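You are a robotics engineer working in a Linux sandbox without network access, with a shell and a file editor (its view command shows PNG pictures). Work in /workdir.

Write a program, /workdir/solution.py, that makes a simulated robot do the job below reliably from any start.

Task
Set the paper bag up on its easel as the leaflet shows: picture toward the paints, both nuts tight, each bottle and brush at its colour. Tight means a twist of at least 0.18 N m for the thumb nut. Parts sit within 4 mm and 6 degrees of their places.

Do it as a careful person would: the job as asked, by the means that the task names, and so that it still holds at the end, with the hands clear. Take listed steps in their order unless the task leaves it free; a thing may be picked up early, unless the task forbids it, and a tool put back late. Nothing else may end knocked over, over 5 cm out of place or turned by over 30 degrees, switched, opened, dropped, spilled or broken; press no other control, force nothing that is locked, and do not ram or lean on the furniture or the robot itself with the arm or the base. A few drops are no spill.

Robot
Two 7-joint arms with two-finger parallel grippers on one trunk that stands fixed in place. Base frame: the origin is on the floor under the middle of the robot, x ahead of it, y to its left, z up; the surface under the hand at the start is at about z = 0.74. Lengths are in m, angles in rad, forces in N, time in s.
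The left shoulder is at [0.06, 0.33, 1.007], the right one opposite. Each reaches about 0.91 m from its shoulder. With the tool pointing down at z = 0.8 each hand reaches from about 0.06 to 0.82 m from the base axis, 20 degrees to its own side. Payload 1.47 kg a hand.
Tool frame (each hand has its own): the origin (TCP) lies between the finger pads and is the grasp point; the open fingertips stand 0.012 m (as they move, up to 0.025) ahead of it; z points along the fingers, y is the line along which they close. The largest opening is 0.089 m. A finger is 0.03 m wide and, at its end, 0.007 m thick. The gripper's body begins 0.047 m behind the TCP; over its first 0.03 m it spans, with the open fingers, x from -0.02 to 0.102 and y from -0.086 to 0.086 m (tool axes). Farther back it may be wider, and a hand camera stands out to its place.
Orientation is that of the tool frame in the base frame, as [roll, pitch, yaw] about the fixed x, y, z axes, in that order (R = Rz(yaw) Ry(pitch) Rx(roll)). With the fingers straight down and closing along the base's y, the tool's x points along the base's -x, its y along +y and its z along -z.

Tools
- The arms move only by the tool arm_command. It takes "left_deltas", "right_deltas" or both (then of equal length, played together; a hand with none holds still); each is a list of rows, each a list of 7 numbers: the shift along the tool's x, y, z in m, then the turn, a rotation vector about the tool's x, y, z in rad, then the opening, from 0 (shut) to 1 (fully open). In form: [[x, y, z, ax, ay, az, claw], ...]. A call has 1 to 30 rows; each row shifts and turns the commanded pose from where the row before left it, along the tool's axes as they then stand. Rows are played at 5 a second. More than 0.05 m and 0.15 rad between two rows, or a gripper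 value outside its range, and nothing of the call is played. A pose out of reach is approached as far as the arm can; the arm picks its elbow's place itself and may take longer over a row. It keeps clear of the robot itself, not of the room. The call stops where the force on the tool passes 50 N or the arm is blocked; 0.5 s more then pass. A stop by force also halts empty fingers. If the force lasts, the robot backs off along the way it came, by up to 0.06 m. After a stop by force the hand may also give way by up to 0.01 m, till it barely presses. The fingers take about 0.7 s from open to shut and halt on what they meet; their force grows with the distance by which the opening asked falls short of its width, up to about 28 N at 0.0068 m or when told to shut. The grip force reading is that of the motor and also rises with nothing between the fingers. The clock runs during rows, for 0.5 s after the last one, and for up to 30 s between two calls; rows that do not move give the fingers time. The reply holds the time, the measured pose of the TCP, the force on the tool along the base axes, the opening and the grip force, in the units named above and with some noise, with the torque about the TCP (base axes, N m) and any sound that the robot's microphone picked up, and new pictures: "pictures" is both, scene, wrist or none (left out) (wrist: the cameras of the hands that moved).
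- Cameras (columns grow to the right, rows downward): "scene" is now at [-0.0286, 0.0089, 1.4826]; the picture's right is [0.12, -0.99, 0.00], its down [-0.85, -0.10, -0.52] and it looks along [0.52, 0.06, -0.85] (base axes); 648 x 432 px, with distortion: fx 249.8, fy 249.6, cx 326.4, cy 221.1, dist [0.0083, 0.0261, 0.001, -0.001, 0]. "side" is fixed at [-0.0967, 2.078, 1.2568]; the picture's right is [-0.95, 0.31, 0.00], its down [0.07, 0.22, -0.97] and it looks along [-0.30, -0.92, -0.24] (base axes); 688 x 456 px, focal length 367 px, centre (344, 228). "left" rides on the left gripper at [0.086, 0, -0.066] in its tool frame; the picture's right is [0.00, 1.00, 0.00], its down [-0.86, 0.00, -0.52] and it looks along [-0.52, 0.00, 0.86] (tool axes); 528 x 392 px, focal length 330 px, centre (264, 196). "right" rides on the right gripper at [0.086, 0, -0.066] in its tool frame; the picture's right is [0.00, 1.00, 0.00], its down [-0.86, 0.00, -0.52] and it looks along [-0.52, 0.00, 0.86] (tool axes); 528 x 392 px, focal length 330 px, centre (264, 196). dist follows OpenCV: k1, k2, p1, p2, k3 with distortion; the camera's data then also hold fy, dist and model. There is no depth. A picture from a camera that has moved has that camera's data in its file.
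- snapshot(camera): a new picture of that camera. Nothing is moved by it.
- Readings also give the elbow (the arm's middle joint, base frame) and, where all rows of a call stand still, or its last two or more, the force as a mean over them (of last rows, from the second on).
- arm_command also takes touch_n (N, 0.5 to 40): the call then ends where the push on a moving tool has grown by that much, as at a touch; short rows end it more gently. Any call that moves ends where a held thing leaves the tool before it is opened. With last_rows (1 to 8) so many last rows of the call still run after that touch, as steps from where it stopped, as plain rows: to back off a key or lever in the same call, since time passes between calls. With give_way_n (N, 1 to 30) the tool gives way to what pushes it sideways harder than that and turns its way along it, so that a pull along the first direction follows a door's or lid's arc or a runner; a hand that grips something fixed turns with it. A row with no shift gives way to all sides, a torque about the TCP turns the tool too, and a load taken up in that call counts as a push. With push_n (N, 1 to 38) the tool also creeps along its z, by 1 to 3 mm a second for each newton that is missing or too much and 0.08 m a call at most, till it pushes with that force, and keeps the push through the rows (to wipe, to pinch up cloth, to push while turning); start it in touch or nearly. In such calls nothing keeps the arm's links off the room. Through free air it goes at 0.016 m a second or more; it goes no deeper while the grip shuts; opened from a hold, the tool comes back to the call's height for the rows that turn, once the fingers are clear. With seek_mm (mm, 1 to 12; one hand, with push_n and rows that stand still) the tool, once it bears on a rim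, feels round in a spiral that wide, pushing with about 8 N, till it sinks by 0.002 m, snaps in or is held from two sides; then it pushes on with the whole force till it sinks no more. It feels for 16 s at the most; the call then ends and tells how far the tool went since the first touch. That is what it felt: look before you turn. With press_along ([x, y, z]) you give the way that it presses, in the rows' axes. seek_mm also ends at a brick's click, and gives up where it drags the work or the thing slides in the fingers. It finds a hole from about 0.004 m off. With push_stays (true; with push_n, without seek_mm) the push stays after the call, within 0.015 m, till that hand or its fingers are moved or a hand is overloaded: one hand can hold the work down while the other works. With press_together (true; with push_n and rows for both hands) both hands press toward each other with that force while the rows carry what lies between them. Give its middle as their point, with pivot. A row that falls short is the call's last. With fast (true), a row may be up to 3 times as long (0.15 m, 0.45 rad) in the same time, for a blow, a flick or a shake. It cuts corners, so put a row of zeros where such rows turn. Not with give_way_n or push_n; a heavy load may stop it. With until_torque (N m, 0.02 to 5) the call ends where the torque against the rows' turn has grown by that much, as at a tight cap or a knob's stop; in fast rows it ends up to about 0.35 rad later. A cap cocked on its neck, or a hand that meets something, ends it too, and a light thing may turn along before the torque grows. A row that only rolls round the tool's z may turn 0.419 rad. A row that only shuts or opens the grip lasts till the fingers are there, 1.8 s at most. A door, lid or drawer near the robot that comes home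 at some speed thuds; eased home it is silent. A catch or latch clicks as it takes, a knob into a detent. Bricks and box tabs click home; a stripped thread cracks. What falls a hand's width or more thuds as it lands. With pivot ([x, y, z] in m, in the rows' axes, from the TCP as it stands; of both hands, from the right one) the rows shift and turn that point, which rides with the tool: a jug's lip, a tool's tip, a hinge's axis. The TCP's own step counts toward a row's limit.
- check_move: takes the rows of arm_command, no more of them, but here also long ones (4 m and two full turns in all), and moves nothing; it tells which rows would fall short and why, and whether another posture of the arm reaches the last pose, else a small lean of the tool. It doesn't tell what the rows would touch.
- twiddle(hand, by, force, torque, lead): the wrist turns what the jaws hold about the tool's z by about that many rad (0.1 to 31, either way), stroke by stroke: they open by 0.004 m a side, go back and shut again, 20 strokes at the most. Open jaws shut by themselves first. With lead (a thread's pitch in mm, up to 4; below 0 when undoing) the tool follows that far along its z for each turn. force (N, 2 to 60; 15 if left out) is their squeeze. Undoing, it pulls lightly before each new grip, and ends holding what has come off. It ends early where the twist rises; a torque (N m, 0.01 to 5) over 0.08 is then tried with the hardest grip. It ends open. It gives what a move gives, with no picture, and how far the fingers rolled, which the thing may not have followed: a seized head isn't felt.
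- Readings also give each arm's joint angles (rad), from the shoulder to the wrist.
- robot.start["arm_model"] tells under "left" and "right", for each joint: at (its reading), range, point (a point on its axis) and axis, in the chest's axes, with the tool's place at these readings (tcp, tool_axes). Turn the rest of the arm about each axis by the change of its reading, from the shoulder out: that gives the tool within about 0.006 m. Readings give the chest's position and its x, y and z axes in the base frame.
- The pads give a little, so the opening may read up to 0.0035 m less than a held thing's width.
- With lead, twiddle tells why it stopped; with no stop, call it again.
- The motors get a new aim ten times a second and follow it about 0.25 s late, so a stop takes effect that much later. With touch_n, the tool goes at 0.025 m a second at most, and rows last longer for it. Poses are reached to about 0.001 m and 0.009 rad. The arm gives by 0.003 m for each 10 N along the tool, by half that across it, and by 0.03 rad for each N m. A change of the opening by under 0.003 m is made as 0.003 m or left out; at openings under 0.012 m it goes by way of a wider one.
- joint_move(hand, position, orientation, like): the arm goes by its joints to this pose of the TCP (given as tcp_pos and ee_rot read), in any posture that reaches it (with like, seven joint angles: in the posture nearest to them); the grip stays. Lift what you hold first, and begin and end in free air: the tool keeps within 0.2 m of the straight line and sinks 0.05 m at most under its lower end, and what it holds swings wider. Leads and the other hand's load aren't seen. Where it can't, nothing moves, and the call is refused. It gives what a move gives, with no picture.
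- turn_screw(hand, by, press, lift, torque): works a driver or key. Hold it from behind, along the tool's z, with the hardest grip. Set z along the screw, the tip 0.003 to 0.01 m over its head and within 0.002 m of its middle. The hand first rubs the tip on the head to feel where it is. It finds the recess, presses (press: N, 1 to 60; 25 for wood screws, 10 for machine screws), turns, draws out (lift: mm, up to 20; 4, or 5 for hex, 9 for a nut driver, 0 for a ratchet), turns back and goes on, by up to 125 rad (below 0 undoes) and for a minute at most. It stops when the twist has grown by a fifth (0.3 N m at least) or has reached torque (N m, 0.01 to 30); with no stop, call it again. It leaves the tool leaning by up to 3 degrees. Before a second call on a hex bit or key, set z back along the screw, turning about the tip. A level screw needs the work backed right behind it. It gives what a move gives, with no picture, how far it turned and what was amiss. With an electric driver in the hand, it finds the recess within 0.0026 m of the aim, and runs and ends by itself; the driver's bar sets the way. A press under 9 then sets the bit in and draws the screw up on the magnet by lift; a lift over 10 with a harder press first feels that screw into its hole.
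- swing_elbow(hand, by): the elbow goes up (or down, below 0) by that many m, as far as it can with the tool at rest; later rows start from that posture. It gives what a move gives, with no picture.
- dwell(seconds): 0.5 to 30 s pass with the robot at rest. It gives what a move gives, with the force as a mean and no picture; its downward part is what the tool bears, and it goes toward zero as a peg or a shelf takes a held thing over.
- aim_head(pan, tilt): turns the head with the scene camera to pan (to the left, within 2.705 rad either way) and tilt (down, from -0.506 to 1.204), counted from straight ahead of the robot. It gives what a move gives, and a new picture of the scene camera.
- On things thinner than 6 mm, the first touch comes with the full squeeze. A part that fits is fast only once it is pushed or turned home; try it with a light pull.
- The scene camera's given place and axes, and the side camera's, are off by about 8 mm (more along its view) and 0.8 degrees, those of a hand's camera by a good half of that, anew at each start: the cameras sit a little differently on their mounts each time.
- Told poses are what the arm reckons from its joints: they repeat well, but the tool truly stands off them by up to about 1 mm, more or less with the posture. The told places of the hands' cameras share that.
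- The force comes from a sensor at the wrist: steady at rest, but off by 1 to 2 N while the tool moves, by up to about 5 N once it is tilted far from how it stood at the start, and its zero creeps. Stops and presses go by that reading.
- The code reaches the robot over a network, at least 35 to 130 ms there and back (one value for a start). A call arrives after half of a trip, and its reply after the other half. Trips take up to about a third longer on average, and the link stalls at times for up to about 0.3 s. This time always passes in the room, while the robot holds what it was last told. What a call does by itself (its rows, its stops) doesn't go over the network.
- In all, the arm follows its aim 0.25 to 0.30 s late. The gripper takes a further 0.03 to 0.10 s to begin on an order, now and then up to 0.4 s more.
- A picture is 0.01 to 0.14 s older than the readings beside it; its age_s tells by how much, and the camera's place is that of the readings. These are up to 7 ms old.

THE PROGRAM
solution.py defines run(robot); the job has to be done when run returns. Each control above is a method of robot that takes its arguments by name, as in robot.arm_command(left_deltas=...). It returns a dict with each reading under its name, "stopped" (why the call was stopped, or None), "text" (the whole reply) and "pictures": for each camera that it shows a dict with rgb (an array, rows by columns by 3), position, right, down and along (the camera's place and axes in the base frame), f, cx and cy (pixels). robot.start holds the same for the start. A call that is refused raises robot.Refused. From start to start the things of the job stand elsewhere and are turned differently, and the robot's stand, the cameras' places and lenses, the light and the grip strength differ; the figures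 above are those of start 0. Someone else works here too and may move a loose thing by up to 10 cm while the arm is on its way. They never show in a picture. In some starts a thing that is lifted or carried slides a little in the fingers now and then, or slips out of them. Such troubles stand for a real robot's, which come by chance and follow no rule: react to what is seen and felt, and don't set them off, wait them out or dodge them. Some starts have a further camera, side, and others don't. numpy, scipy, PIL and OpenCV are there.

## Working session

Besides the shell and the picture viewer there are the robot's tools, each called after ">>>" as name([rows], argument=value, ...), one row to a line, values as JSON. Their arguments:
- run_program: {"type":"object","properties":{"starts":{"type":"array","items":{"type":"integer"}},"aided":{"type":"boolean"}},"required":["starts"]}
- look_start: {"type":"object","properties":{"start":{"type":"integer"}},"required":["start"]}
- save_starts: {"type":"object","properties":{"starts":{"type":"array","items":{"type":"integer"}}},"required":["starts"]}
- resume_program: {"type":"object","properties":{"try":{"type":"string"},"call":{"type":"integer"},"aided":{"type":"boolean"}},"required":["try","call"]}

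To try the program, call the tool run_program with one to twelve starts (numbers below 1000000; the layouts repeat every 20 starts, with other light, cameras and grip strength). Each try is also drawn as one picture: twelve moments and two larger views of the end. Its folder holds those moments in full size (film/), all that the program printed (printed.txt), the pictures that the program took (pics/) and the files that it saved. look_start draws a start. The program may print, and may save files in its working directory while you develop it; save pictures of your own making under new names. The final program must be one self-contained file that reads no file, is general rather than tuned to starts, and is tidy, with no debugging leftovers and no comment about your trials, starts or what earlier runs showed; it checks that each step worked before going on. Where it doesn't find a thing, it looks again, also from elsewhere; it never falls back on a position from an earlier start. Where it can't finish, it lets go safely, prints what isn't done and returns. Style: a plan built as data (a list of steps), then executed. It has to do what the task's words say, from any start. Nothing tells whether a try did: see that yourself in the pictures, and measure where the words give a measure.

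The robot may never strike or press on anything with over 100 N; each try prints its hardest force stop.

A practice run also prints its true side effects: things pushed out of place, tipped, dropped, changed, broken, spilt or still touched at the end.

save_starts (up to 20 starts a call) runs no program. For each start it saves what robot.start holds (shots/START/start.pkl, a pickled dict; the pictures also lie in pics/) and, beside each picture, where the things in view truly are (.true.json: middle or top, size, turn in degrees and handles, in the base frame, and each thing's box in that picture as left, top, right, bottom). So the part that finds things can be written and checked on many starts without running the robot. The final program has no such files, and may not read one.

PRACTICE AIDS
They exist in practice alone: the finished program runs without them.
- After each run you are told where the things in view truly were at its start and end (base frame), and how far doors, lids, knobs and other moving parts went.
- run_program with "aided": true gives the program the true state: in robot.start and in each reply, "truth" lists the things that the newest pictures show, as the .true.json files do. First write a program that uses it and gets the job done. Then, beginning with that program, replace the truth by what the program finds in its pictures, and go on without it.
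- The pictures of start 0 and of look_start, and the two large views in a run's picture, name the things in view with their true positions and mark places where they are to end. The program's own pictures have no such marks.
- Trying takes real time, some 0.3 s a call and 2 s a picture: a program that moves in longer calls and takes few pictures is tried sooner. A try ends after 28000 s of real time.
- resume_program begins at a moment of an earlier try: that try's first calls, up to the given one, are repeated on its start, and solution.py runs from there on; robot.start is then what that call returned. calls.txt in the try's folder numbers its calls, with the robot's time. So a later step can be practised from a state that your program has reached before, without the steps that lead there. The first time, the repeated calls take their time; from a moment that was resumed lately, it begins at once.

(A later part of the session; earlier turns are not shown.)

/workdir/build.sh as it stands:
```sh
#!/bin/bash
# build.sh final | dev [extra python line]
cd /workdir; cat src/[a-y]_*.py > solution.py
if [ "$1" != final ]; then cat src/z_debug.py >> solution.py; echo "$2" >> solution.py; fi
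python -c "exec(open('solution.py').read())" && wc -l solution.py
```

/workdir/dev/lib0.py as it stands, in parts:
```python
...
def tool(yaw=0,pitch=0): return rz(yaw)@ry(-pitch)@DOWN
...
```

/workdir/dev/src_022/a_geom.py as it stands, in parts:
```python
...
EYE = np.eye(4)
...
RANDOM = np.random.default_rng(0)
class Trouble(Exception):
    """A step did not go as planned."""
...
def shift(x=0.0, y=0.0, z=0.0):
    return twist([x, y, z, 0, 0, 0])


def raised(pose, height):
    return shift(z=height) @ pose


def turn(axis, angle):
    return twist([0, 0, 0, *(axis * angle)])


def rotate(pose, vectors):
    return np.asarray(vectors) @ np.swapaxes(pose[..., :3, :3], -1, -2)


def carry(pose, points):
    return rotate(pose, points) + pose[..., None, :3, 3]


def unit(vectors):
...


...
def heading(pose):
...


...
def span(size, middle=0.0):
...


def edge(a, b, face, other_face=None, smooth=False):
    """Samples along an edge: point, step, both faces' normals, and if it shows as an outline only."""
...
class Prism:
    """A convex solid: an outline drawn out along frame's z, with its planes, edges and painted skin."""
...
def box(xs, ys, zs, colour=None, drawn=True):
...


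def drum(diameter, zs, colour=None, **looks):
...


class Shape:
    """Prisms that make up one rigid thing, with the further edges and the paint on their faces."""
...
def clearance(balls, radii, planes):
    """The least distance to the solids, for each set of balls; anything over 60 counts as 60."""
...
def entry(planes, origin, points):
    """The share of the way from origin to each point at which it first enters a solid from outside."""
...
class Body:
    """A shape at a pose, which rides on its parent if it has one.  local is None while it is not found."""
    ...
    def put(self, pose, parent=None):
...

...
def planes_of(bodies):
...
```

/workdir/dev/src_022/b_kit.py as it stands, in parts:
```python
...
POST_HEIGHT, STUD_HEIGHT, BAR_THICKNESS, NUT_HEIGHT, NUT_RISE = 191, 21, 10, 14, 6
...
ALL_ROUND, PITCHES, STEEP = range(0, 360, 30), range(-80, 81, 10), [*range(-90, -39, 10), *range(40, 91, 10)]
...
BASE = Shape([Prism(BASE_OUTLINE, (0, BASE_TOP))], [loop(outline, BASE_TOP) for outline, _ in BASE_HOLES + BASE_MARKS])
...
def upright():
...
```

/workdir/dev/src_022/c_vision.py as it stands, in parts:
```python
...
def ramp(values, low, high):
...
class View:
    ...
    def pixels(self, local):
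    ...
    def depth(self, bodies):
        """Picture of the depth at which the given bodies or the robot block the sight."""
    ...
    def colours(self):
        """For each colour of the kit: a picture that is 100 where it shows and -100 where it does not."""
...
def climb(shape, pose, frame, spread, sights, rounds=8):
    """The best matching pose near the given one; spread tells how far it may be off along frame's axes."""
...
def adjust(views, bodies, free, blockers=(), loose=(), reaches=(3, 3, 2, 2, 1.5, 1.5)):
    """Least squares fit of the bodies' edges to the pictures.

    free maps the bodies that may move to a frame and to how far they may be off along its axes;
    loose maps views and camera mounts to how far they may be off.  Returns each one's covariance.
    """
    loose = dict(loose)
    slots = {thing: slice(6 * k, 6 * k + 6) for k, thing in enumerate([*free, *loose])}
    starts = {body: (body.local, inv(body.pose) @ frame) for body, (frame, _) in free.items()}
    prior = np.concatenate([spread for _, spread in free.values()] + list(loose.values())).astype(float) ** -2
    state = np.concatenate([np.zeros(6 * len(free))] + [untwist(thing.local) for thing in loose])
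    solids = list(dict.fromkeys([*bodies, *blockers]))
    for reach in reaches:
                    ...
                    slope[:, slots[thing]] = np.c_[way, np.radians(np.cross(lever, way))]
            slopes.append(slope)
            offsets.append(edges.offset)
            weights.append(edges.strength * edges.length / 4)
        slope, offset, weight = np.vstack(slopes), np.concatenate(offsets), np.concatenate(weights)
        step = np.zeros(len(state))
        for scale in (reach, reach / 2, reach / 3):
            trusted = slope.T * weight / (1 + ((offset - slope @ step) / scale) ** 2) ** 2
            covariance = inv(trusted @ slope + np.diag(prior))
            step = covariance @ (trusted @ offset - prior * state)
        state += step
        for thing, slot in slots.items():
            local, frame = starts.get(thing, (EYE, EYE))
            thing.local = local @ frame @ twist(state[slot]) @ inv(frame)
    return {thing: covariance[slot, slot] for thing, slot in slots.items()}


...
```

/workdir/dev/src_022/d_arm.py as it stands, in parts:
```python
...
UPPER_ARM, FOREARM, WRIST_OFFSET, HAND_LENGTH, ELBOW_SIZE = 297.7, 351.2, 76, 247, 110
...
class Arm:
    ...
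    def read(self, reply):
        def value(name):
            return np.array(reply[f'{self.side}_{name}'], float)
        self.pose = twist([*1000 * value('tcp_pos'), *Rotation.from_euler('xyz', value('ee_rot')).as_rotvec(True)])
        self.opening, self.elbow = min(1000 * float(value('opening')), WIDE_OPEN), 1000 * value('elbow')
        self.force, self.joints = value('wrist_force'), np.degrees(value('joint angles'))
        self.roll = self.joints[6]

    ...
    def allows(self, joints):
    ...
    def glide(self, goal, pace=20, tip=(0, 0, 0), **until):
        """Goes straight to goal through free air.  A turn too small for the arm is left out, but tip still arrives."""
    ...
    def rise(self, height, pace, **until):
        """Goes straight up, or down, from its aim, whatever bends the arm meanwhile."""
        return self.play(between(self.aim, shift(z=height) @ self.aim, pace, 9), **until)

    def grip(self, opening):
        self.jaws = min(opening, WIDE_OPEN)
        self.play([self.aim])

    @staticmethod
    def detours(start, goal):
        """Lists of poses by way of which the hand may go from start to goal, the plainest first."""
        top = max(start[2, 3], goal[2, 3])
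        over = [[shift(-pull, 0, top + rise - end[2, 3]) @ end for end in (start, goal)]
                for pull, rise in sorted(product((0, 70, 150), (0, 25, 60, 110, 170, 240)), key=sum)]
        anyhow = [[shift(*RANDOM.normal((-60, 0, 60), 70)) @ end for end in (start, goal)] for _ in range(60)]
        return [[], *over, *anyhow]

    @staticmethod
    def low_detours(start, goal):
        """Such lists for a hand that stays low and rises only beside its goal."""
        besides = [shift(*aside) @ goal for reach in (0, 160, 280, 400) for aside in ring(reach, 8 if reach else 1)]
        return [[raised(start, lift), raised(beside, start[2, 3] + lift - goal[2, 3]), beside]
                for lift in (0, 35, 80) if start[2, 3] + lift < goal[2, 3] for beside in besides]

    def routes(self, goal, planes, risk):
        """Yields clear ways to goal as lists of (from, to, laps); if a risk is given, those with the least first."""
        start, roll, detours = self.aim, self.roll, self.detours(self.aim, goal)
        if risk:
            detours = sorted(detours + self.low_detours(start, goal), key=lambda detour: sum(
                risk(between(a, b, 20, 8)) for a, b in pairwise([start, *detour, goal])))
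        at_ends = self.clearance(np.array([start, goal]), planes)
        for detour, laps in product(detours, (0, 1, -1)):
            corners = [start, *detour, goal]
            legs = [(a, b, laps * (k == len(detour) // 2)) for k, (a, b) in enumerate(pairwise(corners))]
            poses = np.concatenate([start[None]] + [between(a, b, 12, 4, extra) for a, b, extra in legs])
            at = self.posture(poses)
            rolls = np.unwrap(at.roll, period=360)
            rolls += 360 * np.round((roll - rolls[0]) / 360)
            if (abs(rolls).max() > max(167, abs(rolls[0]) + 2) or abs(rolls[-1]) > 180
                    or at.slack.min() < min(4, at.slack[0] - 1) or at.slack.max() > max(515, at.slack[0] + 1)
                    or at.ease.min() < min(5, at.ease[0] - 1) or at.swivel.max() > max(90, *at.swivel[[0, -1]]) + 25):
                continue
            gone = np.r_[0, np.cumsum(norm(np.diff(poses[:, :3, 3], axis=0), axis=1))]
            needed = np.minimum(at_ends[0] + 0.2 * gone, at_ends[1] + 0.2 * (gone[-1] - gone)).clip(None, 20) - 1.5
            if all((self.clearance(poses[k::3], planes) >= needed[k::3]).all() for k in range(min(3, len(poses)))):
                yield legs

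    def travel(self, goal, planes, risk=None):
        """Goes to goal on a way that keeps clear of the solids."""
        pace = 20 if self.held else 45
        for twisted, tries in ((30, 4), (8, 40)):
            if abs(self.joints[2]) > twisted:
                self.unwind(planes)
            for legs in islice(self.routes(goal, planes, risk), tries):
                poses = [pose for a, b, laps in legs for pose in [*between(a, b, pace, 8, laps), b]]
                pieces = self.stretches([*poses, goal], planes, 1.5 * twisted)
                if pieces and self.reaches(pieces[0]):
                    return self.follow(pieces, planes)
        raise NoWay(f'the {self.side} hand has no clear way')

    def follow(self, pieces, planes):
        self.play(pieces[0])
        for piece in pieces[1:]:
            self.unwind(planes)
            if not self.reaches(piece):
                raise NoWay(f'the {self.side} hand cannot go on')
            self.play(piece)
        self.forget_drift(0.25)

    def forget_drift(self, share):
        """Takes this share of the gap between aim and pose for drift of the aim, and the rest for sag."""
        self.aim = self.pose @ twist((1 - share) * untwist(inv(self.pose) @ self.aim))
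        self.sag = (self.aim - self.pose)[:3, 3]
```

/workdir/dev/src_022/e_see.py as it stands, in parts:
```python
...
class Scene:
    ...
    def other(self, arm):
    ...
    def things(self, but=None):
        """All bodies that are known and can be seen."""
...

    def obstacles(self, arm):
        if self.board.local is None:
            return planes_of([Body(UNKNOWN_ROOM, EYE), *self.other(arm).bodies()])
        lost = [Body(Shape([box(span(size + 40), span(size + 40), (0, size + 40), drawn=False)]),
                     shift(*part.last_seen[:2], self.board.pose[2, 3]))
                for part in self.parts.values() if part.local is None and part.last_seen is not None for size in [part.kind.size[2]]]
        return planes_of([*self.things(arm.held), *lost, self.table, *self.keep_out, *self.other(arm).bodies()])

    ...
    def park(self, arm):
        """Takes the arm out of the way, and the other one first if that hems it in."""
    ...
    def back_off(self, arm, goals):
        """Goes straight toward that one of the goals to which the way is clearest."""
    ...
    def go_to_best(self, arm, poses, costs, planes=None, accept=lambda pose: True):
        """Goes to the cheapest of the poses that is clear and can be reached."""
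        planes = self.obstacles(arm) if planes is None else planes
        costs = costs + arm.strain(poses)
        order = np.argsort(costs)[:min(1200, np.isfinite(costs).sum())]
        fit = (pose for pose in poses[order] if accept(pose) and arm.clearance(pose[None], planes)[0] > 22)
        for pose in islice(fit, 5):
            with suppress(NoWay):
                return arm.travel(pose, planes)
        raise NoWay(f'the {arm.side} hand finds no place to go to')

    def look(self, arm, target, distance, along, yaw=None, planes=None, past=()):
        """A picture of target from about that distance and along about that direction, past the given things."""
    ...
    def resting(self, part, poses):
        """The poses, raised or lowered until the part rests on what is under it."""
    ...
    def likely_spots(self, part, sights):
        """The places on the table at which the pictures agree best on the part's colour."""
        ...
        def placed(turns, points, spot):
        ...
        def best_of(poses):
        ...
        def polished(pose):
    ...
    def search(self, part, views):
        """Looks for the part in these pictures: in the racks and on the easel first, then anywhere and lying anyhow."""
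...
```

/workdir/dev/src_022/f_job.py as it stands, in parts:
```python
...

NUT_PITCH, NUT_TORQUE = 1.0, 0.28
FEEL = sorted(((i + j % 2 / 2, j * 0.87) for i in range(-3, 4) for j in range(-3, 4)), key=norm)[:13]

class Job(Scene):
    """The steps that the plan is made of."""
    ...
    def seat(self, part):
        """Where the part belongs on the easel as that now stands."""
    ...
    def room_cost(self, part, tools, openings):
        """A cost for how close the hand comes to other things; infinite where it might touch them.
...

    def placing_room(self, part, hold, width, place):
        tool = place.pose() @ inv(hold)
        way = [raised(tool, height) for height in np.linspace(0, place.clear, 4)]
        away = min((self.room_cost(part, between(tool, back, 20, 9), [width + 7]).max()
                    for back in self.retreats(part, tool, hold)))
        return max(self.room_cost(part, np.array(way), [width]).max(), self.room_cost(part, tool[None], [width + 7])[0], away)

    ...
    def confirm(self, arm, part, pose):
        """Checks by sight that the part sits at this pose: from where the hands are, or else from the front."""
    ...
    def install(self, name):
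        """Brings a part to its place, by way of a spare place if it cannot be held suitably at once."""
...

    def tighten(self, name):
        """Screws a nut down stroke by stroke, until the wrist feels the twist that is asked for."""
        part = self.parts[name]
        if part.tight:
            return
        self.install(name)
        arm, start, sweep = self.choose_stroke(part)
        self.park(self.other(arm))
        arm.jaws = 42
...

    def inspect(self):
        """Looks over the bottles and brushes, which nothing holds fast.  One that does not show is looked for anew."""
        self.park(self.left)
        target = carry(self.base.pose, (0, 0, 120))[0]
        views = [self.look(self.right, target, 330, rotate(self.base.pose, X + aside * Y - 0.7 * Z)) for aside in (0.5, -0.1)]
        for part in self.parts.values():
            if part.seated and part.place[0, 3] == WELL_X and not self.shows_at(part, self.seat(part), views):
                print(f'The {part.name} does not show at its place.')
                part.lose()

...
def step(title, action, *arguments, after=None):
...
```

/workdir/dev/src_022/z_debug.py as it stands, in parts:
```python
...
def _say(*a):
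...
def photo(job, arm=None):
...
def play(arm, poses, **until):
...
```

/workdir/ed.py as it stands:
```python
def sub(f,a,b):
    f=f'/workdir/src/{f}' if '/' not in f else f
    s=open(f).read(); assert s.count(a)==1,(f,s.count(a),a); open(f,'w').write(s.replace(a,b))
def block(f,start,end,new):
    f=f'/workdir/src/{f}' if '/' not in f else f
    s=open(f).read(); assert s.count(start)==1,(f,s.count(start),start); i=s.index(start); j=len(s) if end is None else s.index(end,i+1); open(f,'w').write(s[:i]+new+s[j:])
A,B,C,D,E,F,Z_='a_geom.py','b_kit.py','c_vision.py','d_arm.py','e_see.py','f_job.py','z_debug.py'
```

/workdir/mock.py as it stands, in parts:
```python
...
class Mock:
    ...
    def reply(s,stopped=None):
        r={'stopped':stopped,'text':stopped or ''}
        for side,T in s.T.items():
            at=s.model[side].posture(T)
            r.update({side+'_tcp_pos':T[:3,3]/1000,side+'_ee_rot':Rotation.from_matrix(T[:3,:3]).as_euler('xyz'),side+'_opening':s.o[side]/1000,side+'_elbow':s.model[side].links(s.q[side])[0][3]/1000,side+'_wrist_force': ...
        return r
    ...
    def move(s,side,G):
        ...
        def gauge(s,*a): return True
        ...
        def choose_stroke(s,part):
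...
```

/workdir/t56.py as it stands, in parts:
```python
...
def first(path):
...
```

```bash
cd /workdir && cat > e1.py <<'EOF'
from ed import *
sub(D,"""        self.force, self.joints = value('wrist_force'), np.degrees(value('joint angles'))
""","""        self.force, self.torque = value('wrist_force'), value('ft_torque')
        self.joints = np.degrees(value('joint angles'))
""")
sub(F,"NUT_PITCH, NUT_TORQUE = 1.0, 0.28\n","""NUT_PITCH = 1.0
# Twists in N m: under which a nut runs free, at which it may have met the bar, the least that will do, and the aim.
FREE_TWIST, FIRST_TWIST, LEAST_TWIST, FULL_TWIST = 0.07, 0.16, 0.22, 0.33
""")
block(F,"    def tighten(self, name):","    def inspect",'''    @staticmethod
    def pull_tight(arm, poses, idle):
        """Turns the gripped nut on in small steps.  Returns the most twist that the wrist felt after a step."""
        most = 0
        for count, pose in enumerate(poses, 1):
            arm.play([pose])
            most = max(most, arm.torque[2] - idle)
            if most > FULL_TWIST or count > 5 and most < FREE_TWIST:
                break
        return most

    def screw_down(self, part, arm, stroke, sweep):
        """Turns the nut stroke by stroke, till it bears the full twist, or twice enough with the fingers slipping."""
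        turned, met, twists, idle = 0, False, [0, 0], []
        while turned < 360 * (NUT_RISE / NUT_PITCH + 3):
            arm.play(stroke([0]))
            idle.append(arm.torque[2])
            arm.grip(0)
            if not 22 < arm.opening < 30:
                raise Trouble(f'the fingers missed the {part.name}')
            before = arm.pose
            if met:
                twists.append(self.pull_tight(arm, stroke(range(3, min(sweep, 75) + 1, 3)), np.median(idle[-5:])))
                met = twists[-1] > FIRST_TWIST
            else:
                met = arm.play(stroke(np.arange(7.5, sweep + 1, 7.5)), until_torque=FIRST_TWIST)
            if twists[-1] > FULL_TWIST or min(twists[-2:]) > LEAST_TWIST:
                return max(twists)
            went = max((20 - heading(arm.pose @ inv(before))) % 360 - 20, 0)
            turned += max(went, 15)
            arm.jaws = 37
            arm.play([arm.aim] * 2 + stroke([*np.linspace(went, 0, int(went / 20) + 2)[1:], 0, 0]), fast=True)
            arm.forget_drift(0.9)
        raise Trouble(f'the {part.name} does not get tight')

    def tighten(self, name):
        """Sets a nut on its stud and screws it down, until the wrist feels the twist that is asked for."""
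        part = self.parts[name]
        if part.tight:
            return
        self.install(name)
        arm, start, sweep = self.choose_stroke(part)
        self.park(self.other(arm))
        arm.jaws = 42
        self.move(arm, raised(start, 22))
        view = self.photo(arm)
        self.gauge(part, [view], shift(*part.middle), (0.6, 0.6, 1, 0.3, 0.3, 0.3))
        told = view.told @ arm.mount.local @ inv(view.camera)
        axis = carry(told, part.middle)[0] * [1, 1, 0]
        start = shift(*axis - self.seat(part)[:3, 3] * [1, 1, 0]) @ start

        def stroke(angles):
            return [shift(*axis - NUT_PITCH * angle / 360 * Z) @ turn(Z, -angle) @ shift(*-axis) @ start
                    for angle in angles]

        arm.glide(start, 3, touch_n=4)
        try:
            borne = self.screw_down(part, arm, stroke, sweep)
        finally:
            arm.grip(40)
            self.back_off(arm, [raised(arm.aim, 40), arm.aim @ shift(z=-40)])
        down = raised(self.seat(part), -NUT_RISE)
        part.put(down, self.base)
        if not self.confirm(arm, part, down):
            raise Trouble(f'the {name} is not down on the bar')
        part.tight = True
        print(f'The {name} is tight at {borne:.2f} N m.')

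''')
M='/workdir/mock.py'
sub(M,"side+'_wrist_force':[0,0,0],","side+'_wrist_force':[0,0,0],side+'_ft_torque':[0,0,0.4*(s.turned>2200 and s.o[side]<30)],")
open('src/z_debug.py','a').write('''_pull = Job.pull_tight
def pull(arm, poses, idle):
    seen, read = [], arm.read
    arm.read = lambda r: (read(r), seen.append(arm.torque[2]))
    try: return _pull(arm, poses, idle)
    finally: del arm.read; _say('pull_tight idle', idle, np.array(seen))
Job.pull_tight = staticmethod(pull)
''')
EOF
PYTHONPATH=. python e1.py; ./build.sh final; awk 'length($0)>120 {print FILENAME":"FNR": "$0}' src/[a-y]_*.py | sed 's/src\///'
```

```text
2055 solution.py
b_kit.py:87: WORK_AREA = Shape([box((-240, 185), (-640, 500), (-15, 260), drawn=False), box((185, 300), (-640, 500), (-15, 45), drawn=False)])
b_kit.py:88: UNKNOWN_ROOM = Shape([box((200, 999), span(2000), (0, 990), drawn=False), box(span(2000), (-999, -560), (0, 2000), drawn=False)])
b_kit.py:108:     shape = Shape([box((-half, -groove), span(2 * half), (0, top), 'pine'), box((groove, half), span(2 * half), (0, top), 'pine'),
b_kit.py:109:                    box(span(2 * groove), span(12), (20, top), drawn=False), box(span(2 * groove), span(2 * half), (0, 20)),
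b_kit.py:113:         grips += grips_on(shape, 24, [(0, 0, z) for z in range(175, 0, -31)], range(0, 360, 90), STEEP, [9], play=play, lying=True)
b_kit.py:122:     cords = [loop(np.c_[170 + (42.5 - inset) * np.sin(arc) ** 0.85, (29.3 - inset) * np.cos(arc)], 1.8 * side, side * Z, FACING_FRONT)
b_kit.py:125:     front += [(colour, span(6.4, side * y), (10, 160)) for side in (1, -1) for colour, y in (('pine', 63), ('blue', 56.6))]
b_kit.py:126:     shape = Shape([box(span(4.8), span(132.6), (0, 170)), Prism(np.array(handle), span(5), drawn=False, frame=FACING_FRONT)],
b_kit.py:128:                   [box((-2.4, -2.3), ys, zs, colour) for colour, ys, zs in front] + [box((2.3, 2.4), span(132), (0, 170), 'kraft')])
b_kit.py:160:     return Kind(shape, grips, 'ochre', rests, spares, yaws=ALL_ROUND, lookalikes=[shift(z=NUT_HEIGHT + collar) @ turn(Y, 180)])
b_kit.py:168:                   + [drum(size, zs, paint, rims=False) for zs, paint in zip(pairwise(stripes), cycle((colour, 'black')))],
b_kit.py:172:     grips += grips_on(shape, size, [(0, 0, z) for z in (60, 45, 30, 15)], (0, 180), STEEP, [7], (-7, 0, 7), play=3, lying=True)
b_kit.py:173:     grips += grips_on(shape, size, [(0, 0, z) for z in (60, 38, 15)], (-22, 22, 158, 202), STEEP, [5], play=3, lying=True)
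b_kit.py:185:         grips += grips_on(shape, 11.4, [(0, 0, z) for z in range(110, 0, -20)], (0, 180), STEEP, [4], play=play, lying=True)
c_vision.py:60:         rest.colours = {**self.colours, 'pine': np.where(wood, np.minimum(self.colours['pine'], 0), self.colours['pine'])}
c_vision.py:64:         return rotate(self.camera, np.concatenate([(pixels - self.centre) / self.focal, np.ones_like(pixels[..., :1])], -1))
c_vision.py:132:     """For each pose: by how many pixels the shape's colours outweigh others where they should show, and out of how many."""
c_vision.py:204:         return SimpleNamespace(local=local, normal=pixels, **dict.fromkeys(('offset', 'length', 'strength'), np.zeros(0)))
d_arm.py:42:         for a, b in pairwise([carry(self.pose, -HAND_LENGTH * Z)[0], self.elbow, self.shoulder, self.shoulder - 300 * Z]):
d_arm.py:48:         """With the elbow up: the reach left over, the last joint's angle, the wrist's play, and where the joints are."""
d_arm.py:75:         cost = (25 / np.maximum(at.slack, 1) + ramp(at.slack, 440, 505) + 2 * ramp(at.ease, 35, 10) + 6 * ramp(at.swivel, 100, 120)
d_arm.py:76:                 + ramp(abs(at.roll), 135, 166) + ramp(self.sign * tools[..., 1, 3], 0, -300) + tilt / 80 + (tilt / 55) ** 2)
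d_arm.py:146:             if not self.allows(joints) and self.allows(self.joints) or abs(joints[2]) > max(80, abs(self.joints[2]) + 20):
e_see.py:35:                 for part in self.parts.values() if part.local is None and part.last_seen is not None for size in [part.kind.size[2]]]
e_see.py:63:         """Takes the arm to goal, and the other one out of its way if need be.  A load is kept low and off the table's edge."""
e_see.py:85:         arm.play(max(filter(len, ways), key=lambda way: np.minimum(arm.clearance(way, planes), 3).mean() + len(way) / 8, default=[]))
e_see.py:122:         self.go_to_best(arm, tools, costs, planes, lambda tool: entry(blinds, (tool @ LENS)[:3, 3], target[None])[0] > 1)
e_see.py:163:             seen, _ = climb(BASE, self.base.pose, self.base.pose, (6, 6, 5, 0.5, 0.5, 0.8), [(view, view.depth([]))], 12)
e_see.py:174:         views += [self.look_over(arm, (-60, arm.sign * 290), 340, yaw, slant) for yaw, slant in ((270, 5), (90, 25), (20, 38))]
e_see.py:187:         missing = [part for part in sorted(self.parts.values(), key=lambda part: not part.racks) if not self.search(part, views)]
e_see.py:196:         share = entry(planes_of([self.table, *self.things(but)]), self.board.pose[:3, 3] + 1e7 * Z, points.reshape(-1, 3))
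e_see.py:248:         for spot, rest in product(self.likely_spots(part, sights), part.kind.rests) if part.kind is not upright() else []:
e_see.py:249:             yield self.resting(part, placed(turned(600, [rest]), RANDOM.choice(part.shape.rims, (600, 2)).mean(1), spot))
e_see.py:256:                     way, turns, edges = unit(b - a), turned(8000, part.kind.rests), RANDOM.choice(part.shape.edges, 8000)
e_see.py:281:             rivals = [(pose, score), *(polished(best_of(pose @ alike @ slides)[0]) for alike in (EYE, *part.kind.lookalikes))]
e_see.py:285:         """Fits the part near each of these poses, and keeps it at the likely one that the pictures show best, if any."""
e_see.py:294:             if share > 0.55 and length > 80 and balance > -0.6 * area - 50 and evidence > part.kind.size.max() / 3 and likely(part):
e_see.py:300:         """Whether the part, as it is known, rests on something, is not its twin, and has not been missed there before."""
e_see.py:403:         posts = [each for each in self.parts.values() if each.seated and each is not part and each.kind in (upright(), bar())]
f_job.py:16:         return [self.parts[f'{side} upright'] for side, sign in (('left', 1), ('right', -1)) if sign * part.place[1, 3] >= 0]
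f_job.py:32:         """Where the part can be put down to be taken anew: in a free rack, in the open, or the bag backwards in the easel."""
f_job.py:49:             room = np.minimum(clearance(points, np.zeros(len(rims)), planes), carry(inv(self.board.pose), points)[..., 0].min(1) + 200)
f_job.py:93:         return max(self.room_cost(part, np.array(way), [width]).max(), self.room_cost(part, tool[None], [width + 7])[0], away)
f_job.py:333:         part.put(min((pose @ turn(Z, yaw) for yaw in part.kind.yaws), key=lambda each: abs(heading(inv(each) @ part.pose))), self.base)
f_job.py:345:                 views.append(self.look(arm, target, 240, rotate(self.base.pose, X + aside * Y - 0.8 * Z), past=self.things(part)))
f_job.py:483:         views = [self.look(self.right, target, 330, rotate(self.base.pose, X + aside * Y - 0.7 * Z)) for aside in (0.5, -0.1)]
f_job.py:509:                     arm.rise(self.board.pose[2, 3] - 15 - carry(part.pose, part.shape.corners)[:, 2].min(), 4, touch_n=4)
```

```bash
cd /workdir && cp solution.py dev/before_tidy.py && cat > e1.py <<'EOF'
from ed import *
def brk(f,left,right,indent):
    sub(f,left+' '+right,left+'\n'+' '*indent+right)
brk(B,"(-15, 260), drawn=False),","box((185, 300)",19)
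brk(B,"(0, 990), drawn=False),","box(span(2000)",22)
sub(B,"""(0, top), 'pine'), box((groove, half), span(2 * half), (0, top), 'pine'),
                   box(span(2 * groove), span(12), (20, top), drawn=False), box(span(2 * groove), span(2 * half), (0, 20)),
""","""(0, top), 'pine'),
                   box((groove, half), span(2 * half), (0, top), 'pine'),
                   box(span(2 * groove), span(12), (20, top), drawn=False),
                   box(span(2 * groove), span(2 * half), (0, 20)),
""")
brk(B,"range(0, 360, 90), STEEP, [9],","play=play",26)
brk(B,"(29.3 - inset) * np.cos(arc)],","1.8 * side",18)
brk(B,"(10, 160))","for side in (1, -1) for colour",14)
brk(B,"span(132.6), (0, 170)),","Prism(np.array(handle)",19)
brk(B,"for colour, ys, zs in front]","+ [box((2.3, 2.4)",18)
brk(B,"rests, spares, yaws=ALL_ROUND,","lookalikes",16)
brk(B,"[drum(size, zs, paint, rims=False)","for zs, paint",21)
brk(B,"STEEP, [7], (-7, 0, 7),","play=3",22)
brk(B,"(-22, 22, 158, 202), STEEP, [5],","play=3",22)
brk(B,"(0, 180), STEEP, [4],","play=play",26)
sub(C,"""        rest.colours = {**self.colours, 'pine': np.where(wood, np.minimum(self.colours['pine'], 0), self.colours['pine'])}
""","""        pine = self.colours['pine']
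        rest.colours = {**self.colours, 'pine': np.where(wood, np.minimum(pine, 0), pine)}
""")
sub(C,"""        return rotate(self.camera, np.concatenate([(pixels - self.centre) / self.focal, np.ones_like(pixels[..., :1])], -1))
""","""        ahead = np.ones_like(pixels[..., :1])
        return rotate(self.camera, np.concatenate([(pixels - self.centre) / self.focal, ahead], -1))
""")
sub(C,"For each pose: by how many pixels the shape's colours outweigh others where they should show, and out of how many.","For each pose: by how many pixels, out of how many, the shape's colours outweigh others where they belong.")
brk(C,"local=local, normal=pixels,","**dict",31)
sub(C,"loose maps views and camera mounts to how far they may be off.  Returns each one's covariance.","loose maps views and camera mounts to how far they may be off.")
sub(C,"""            covariance = inv(trusted @ slope + np.diag(prior))
            step = covariance @ (trusted @ offset - prior * state)
""","""            step = inv(trusted @ slope + np.diag(prior)) @ (trusted @ offset - prior * state)
""")
sub(C,"    return {thing: covariance[slot, slot] for thing, slot in slots.items()}\n","")
sub(D,"""        for a, b in pairwise([carry(self.pose, -HAND_LENGTH * Z)[0], self.elbow, self.shoulder, self.shoulder - 300 * Z]):
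""","""        hub = carry(self.pose, -HAND_LENGTH * Z)[0]
        for a, b in pairwise([hub, self.elbow, self.shoulder, self.shoulder - 300 * Z]):
""")
sub(D,"With the elbow up: the reach left over, the last joint's angle, the wrist's play, and where the joints are.","With the elbow up: the reach left over, the last joint's angle, the wrist's play, and the joints' places.")
sub(D,"""2 * ramp(at.ease, 35, 10) + 6 * ramp(at.swivel, 100, 120)
                + ramp(abs(at.roll), 135, 166) + ramp(self.sign""","""2 * ramp(at.ease, 35, 10)
                + 6 * ramp(at.swivel, 100, 120) + ramp(abs(at.roll), 135, 166)
                + ramp(self.sign""")
sub(D,"""            if not self.allows(joints) and self.allows(self.joints) or abs(joints[2]) > max(80, abs(self.joints[2]) + 20):
""","""            wrung = abs(joints[2]) > max(80, abs(self.joints[2]) + 20)
            if wrung or not self.allows(joints) and self.allows(self.joints):
""")
sub(E,"""        lost = [Body(Shape([box(span(size + 40), span(size + 40), (0, size + 40), drawn=False)]),
                     shift(*part.last_seen[:2], self.board.pose[2, 3]))
                for part in self.parts.values() if part.local is None and part.last_seen is not None for size in [part.kind.size[2]]]
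""","""        lost = []
        for part in self.parts.values():
            if part.local is None and part.last_seen is not None:
                size = part.kind.size[2] + 40
                space = Shape([box(span(size), span(size), (0, size), drawn=False)])
                lost.append(Body(space, shift(*part.last_seen[:2], self.board.pose[2, 3])))
""")
sub(E,"    def obstacles(self, arm):\n",'''    def obstacles(self, arm):
        """The solids that the arm has to keep off, with the spaces in which lost parts may stand."""
''')
sub(E,"Takes the arm to goal, and the other one out of its way if need be.  A load is kept low and off the table's edge.","Takes the arm to goal, and the other one out of its way.  A load is kept low and off the table's edge.")
sub(E,"""        arm.play(max(filter(len, ways), key=lambda way: np.minimum(arm.clearance(way, planes), 3).mean() + len(way) / 8, default=[]))
""","""        arm.play(max(filter(len, ways), default=[],
                     key=lambda way: np.minimum(arm.clearance(way, planes), 3).mean() + len(way) / 8))
""")
brk(E,"self.go_to_best(arm, tools, costs, planes,","lambda",24)
sub(E,"""            seen, _ = climb(BASE, self.base.pose, self.base.pose, (6, 6, 5, 0.5, 0.5, 0.8), [(view, view.depth([]))], 12)
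""","""            sights = [(view, view.depth([]))]
            seen, _ = climb(BASE, self.base.pose, self.base.pose, (6, 6, 5, 0.5, 0.5, 0.8), sights, 12)
""")
brk(E,"340, yaw, slant)","for yaw, slant in ((270",18)
sub(E,"""        missing = [part for part in sorted(self.parts.values(), key=lambda part: not part.racks) if not self.search(part, views)]
""","""        racked_first = sorted(self.parts.values(), key=lambda part: not part.racks)
        missing = [part for part in racked_first if not self.search(part, views)]
""")
sub(E,"""        share = entry(planes_of([self.table, *self.things(but)]), self.board.pose[:3, 3] + 1e7 * Z, points.reshape(-1, 3))
""","""        zenith = self.board.pose[:3, 3] + 1e7 * Z
        share = entry(planes_of([self.table, *self.things(but)]), zenith, points.reshape(-1, 3))
""")
sub(E,"""        for spot, rest in product(self.likely_spots(part, sights), part.kind.rests) if part.kind is not upright() else []:
            yield self.resting(part, placed(turned(600, [rest]), RANDOM.choice(part.shape.rims, (600, 2)).mean(1), spot))
""","""        if part.kind is not upright():
            for spot, rest in product(self.likely_spots(part, sights), part.kind.rests):
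                turns, points = turned(600, [rest]), RANDOM.choice(part.shape.rims, (600, 2)).mean(1)
                yield self.resting(part, placed(turns, points, spot))
""")
sub(E,"""                    way, turns, edges = unit(b - a), turned(8000, part.kind.rests), RANDOM.choice(part.shape.edges, 8000)
""","""                    way = unit(b - a)
                    turns, edges = turned(8000, part.kind.rests), RANDOM.choice(part.shape.edges, 8000)
""")
sub(E,"""            rivals = [(pose, score), *(polished(best_of(pose @ alike @ slides)[0]) for alike in (EYE, *part.kind.lookalikes))]
""","""            rivals = [(pose, score)]
            rivals += [polished(best_of(pose @ alike @ slides)[0]) for alike in (EYE, *part.kind.lookalikes)]
""")
sub(E,"Fits the part near each of these poses, and keeps it at the likely one that the pictures show best, if any.","Fits the part near each of these poses, and keeps it at the likely one that shows best, if any.")
sub(E,"""            if share > 0.55 and length > 80 and balance > -0.6 * area - 50 and evidence > part.kind.size.max() / 3 and likely(part):
""","""            clear = share > 0.55 and length > 80 and balance > -0.6 * area - 50
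            if clear and evidence > part.kind.size.max() / 3 and likely(part):
""")
sub(E,"Whether the part, as it is known, rests on something, is not its twin, and has not been missed there before.","Whether the part, as it is known, rests on something, is not its twin, and was not missed there before.")
brk(E,"posts = [each for each in self.parts.values()","if each.seated",17)
brk(F,"for side, sign in (('left', 1), ('right', -1))","if sign",16)
sub(F,"Where the part can be put down to be taken anew: in a free rack, in the open, or the bag backwards in the easel.","Where the part can wait for a new grip: in a free rack, in the open, or the bag backwards in the easel.")
sub(F,"""            room = np.minimum(clearance(points, np.zeros(len(rims)), planes), carry(inv(self.board.pose), points)[..., 0].min(1) + 200)
""","""            inland = carry(inv(self.board.pose), points)[..., 0].min(1) + 200
            room = np.minimum(clearance(points, np.zeros(len(rims)), planes), inland)
""")
sub(F,"""        return max(self.room_cost(part, np.array(way), [width]).max(), self.room_cost(part, tool[None], [width + 7])[0], away)
""","""        opened = self.room_cost(part, tool[None], [width + 7])[0]
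        return max(self.room_cost(part, np.array(way), [width]).max(), opened, away)
""")
sub(F,"""        part.put(min((pose @ turn(Z, yaw) for yaw in part.kind.yaws), key=lambda each: abs(heading(inv(each) @ part.pose))), self.base)
""","""        alike = [pose @ turn(Z, yaw) for yaw in part.kind.yaws]
        part.put(min(alike, key=lambda each: abs(heading(inv(each) @ part.pose))), self.base)
""")
sub(F,"""            with suppress(NoWay):
                views.append(self.look(arm, target, 240, rotate(self.base.pose, X + aside * Y - 0.8 * Z), past=self.things(part)))
""","""            along = rotate(self.base.pose, X + aside * Y - 0.8 * Z)
            with suppress(NoWay):
                views.append(self.look(arm, target, 240, along, past=self.things(part)))
""")
brk(F,"X + aside * Y - 0.7 * Z))","for aside in (0.5",17)
sub(F,"""                    arm.rise(self.board.pose[2, 3] - 15 - carry(part.pose, part.shape.corners)[:, 2].min(), 4, touch_n=4)
""","""                    lowest = carry(part.pose, part.shape.corners)[:, 2].min()
                    arm.rise(self.board.pose[2, 3] - 15 - lowest, 4, touch_n=4)
""")
sub(F,"    def placing_room(self, part, hold, width, place):\n",'''    def placing_room(self, part, hold, width, place):
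        """The cost of the tightest spot for the hand as it lowers the part, opens and leaves."""
''')
sub(F,"FEEL = sorted(","# The sideways offsets at which a part is felt for its hole, the smallest first.\nFEEL = sorted(")
EOF
PYTHONPATH=. python e1.py; ./build.sh final; awk 'length($0)>120 {print FILENAME":"FNR": "$0}' solution.py; cat > t65.py <<'EOF'
import ast,re,collections
s=open('solution.py').read(); t=ast.parse(s); words=collections.Counter(re.findall(r'\w+',s))
names={n.name for n in ast.walk(t) if isinstance(n,(ast.FunctionDef,ast.ClassDef))}|{n.id for n in ast.walk(t) if isinstance(n,ast.Name)}|{n.attr for n in ast.walk(t) if isinstance(n,ast.Attribute) and isinstance(n.ctx,ast.Store)}|{a.asname or a.name for n in ast.walk(t) if isinstance(n,(ast.Import,ast.ImportFrom)) for a in n.names}
print('once:',[n for n in names if words[n]==1])
loads={n.attr for n in ast.walk(t) if isinstance(n,ast.Attribute) and isinstance(n.ctx,ast.Load)}
print('attrs never read:',{n.attr for n in ast.walk(t) if isinstance(n,ast.Attribute) and isinstance(n.ctx,ast.Store)}-loads)
for f in ast.walk(t):
    if isinstance(f,ast.FunctionDef):
        L={n.id for n in ast.walk(f) if isinstance(n,ast.Name) and isinstance(n.ctx,ast.Load)}
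        S={n.id for n in ast.walk(f) if isinstance(n,ast.Name) and isinstance(n.ctx,ast.Store)}|{a.arg for a in f.args.args}
        if S-L-{'_'}: print(f.name,S-L-{'_'})
EOF
python t65.py; grep -n '= adjust\|adjust(.*)\[' solution.py; grep -n '#' solution.py | grep -v '# ---'
```

```text
2098 solution.py
once: ['id', 'tuple', 'run', 'super', 'Exception', 'slice', 'getattr']
attrs never read: set()
square_up {'self'}
placing_strain {'self'}
steer {'self'}
sits_at {'self'}
1367:            adjust(views, [part], {part: (shift(*carry(pose, pivot)[0]), spread)}, self.things())
312:# Each thing has its origin in the middle of its underside, x to the back of the easel and y to the left.
1529:# Twists in N m: under which a nut runs free, at which it may have met the bar, the least that will do, and the aim.
1531:# The sideways offsets at which a part is felt for its hole, the smallest first.
2078:# The leaflet's steps are gone through a second time; those that are done return at once.
```

```bash
cd /workdir && (timeout 570 python -W ignore t19.py 2 7 2>&1 | grep -E 'NOWAY|Trying|Not done|^start|LIMIT|STRAIGHT|Error|SPARE|tight|set up' | cut -c1-200 | uniq | head -24 > v/n.txt & timeout 570 python -W ignore t8.py 023_start208 2>&1 | cut -c1-250 | tail -14 > v/b.txt; wait; cat v/n.txt v/b.txt)
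```

```text
The left nut is tight at 0.40 N m.
The right nut is tight at 0.40 N m.
The easel is set up.
start 2 robot time 871 calls 335 cpu 28 swings 1 jm 18 j2 72 limits set() elbow y rel -383
The left nut is tight at 0.40 N m.
The right nut is tight at 0.40 N m.
The easel is set up.
start 7 robot time 956 calls 433 cpu 19 swings 1 jm 13 j2 53 limits set() elbow y rel -330
Traceback (most recent call last):
  File "/workdir/t8.py", line 19, in <module>
    for r in sys.argv[1:]: stock(r)
                           ~~~~~^^^
  File "/workdir/t8.py", line 17, in stock
    print(run,f'{time.process_time()-t:.0f}s',untwist(inv(j.base.pose)@j.board.pose)[[0,1,5]],[x for x in (err(p,truth) for p in j.parts.values()) if x],flush=True); return L,j,views
                                                                                                          ^^^^^^^^^^^^^^^^^^^^^^^^^^^^^^^^^^^^^^^^
  File "/workdir/t8.py", line 17, in <genexpr>
    print(run,f'{time.process_time()-t:.0f}s',untwist(inv(j.base.pose)@j.board.pose)[[0,1,5]],[x for x in (err(p,truth) for p in j.parts.values()) if x],flush=True); return L,j,views
                                                                                                           ~~~^^^^^^^^^
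  File "/workdir/t8.py", line 11, in err
    key=[w for k,w in W.items() if p.name.endswith(k)][0]; t=min([t for t in truth if key in t['name']],key=lambda t:norm(np.array(t['centre'])*1000-p.middle))
                                                             ~~~^^^^^^^^^^^^^^^^^^^^^^^^^^^^^^^^^^^^^^^^^^^^^^^^^^^^^^^^^^^^^^^^^^^^^^^^^^^^^^^^^^^^^^^^^^^^^^^
ValueError: min() iterable argument is empty
```

```bash
cd /workdir && rm -rf dev/src_028; cp -r src dev/src_028; ./build.sh dev "TIME_CAP=2500"
```

```text
2255 solution.py
```

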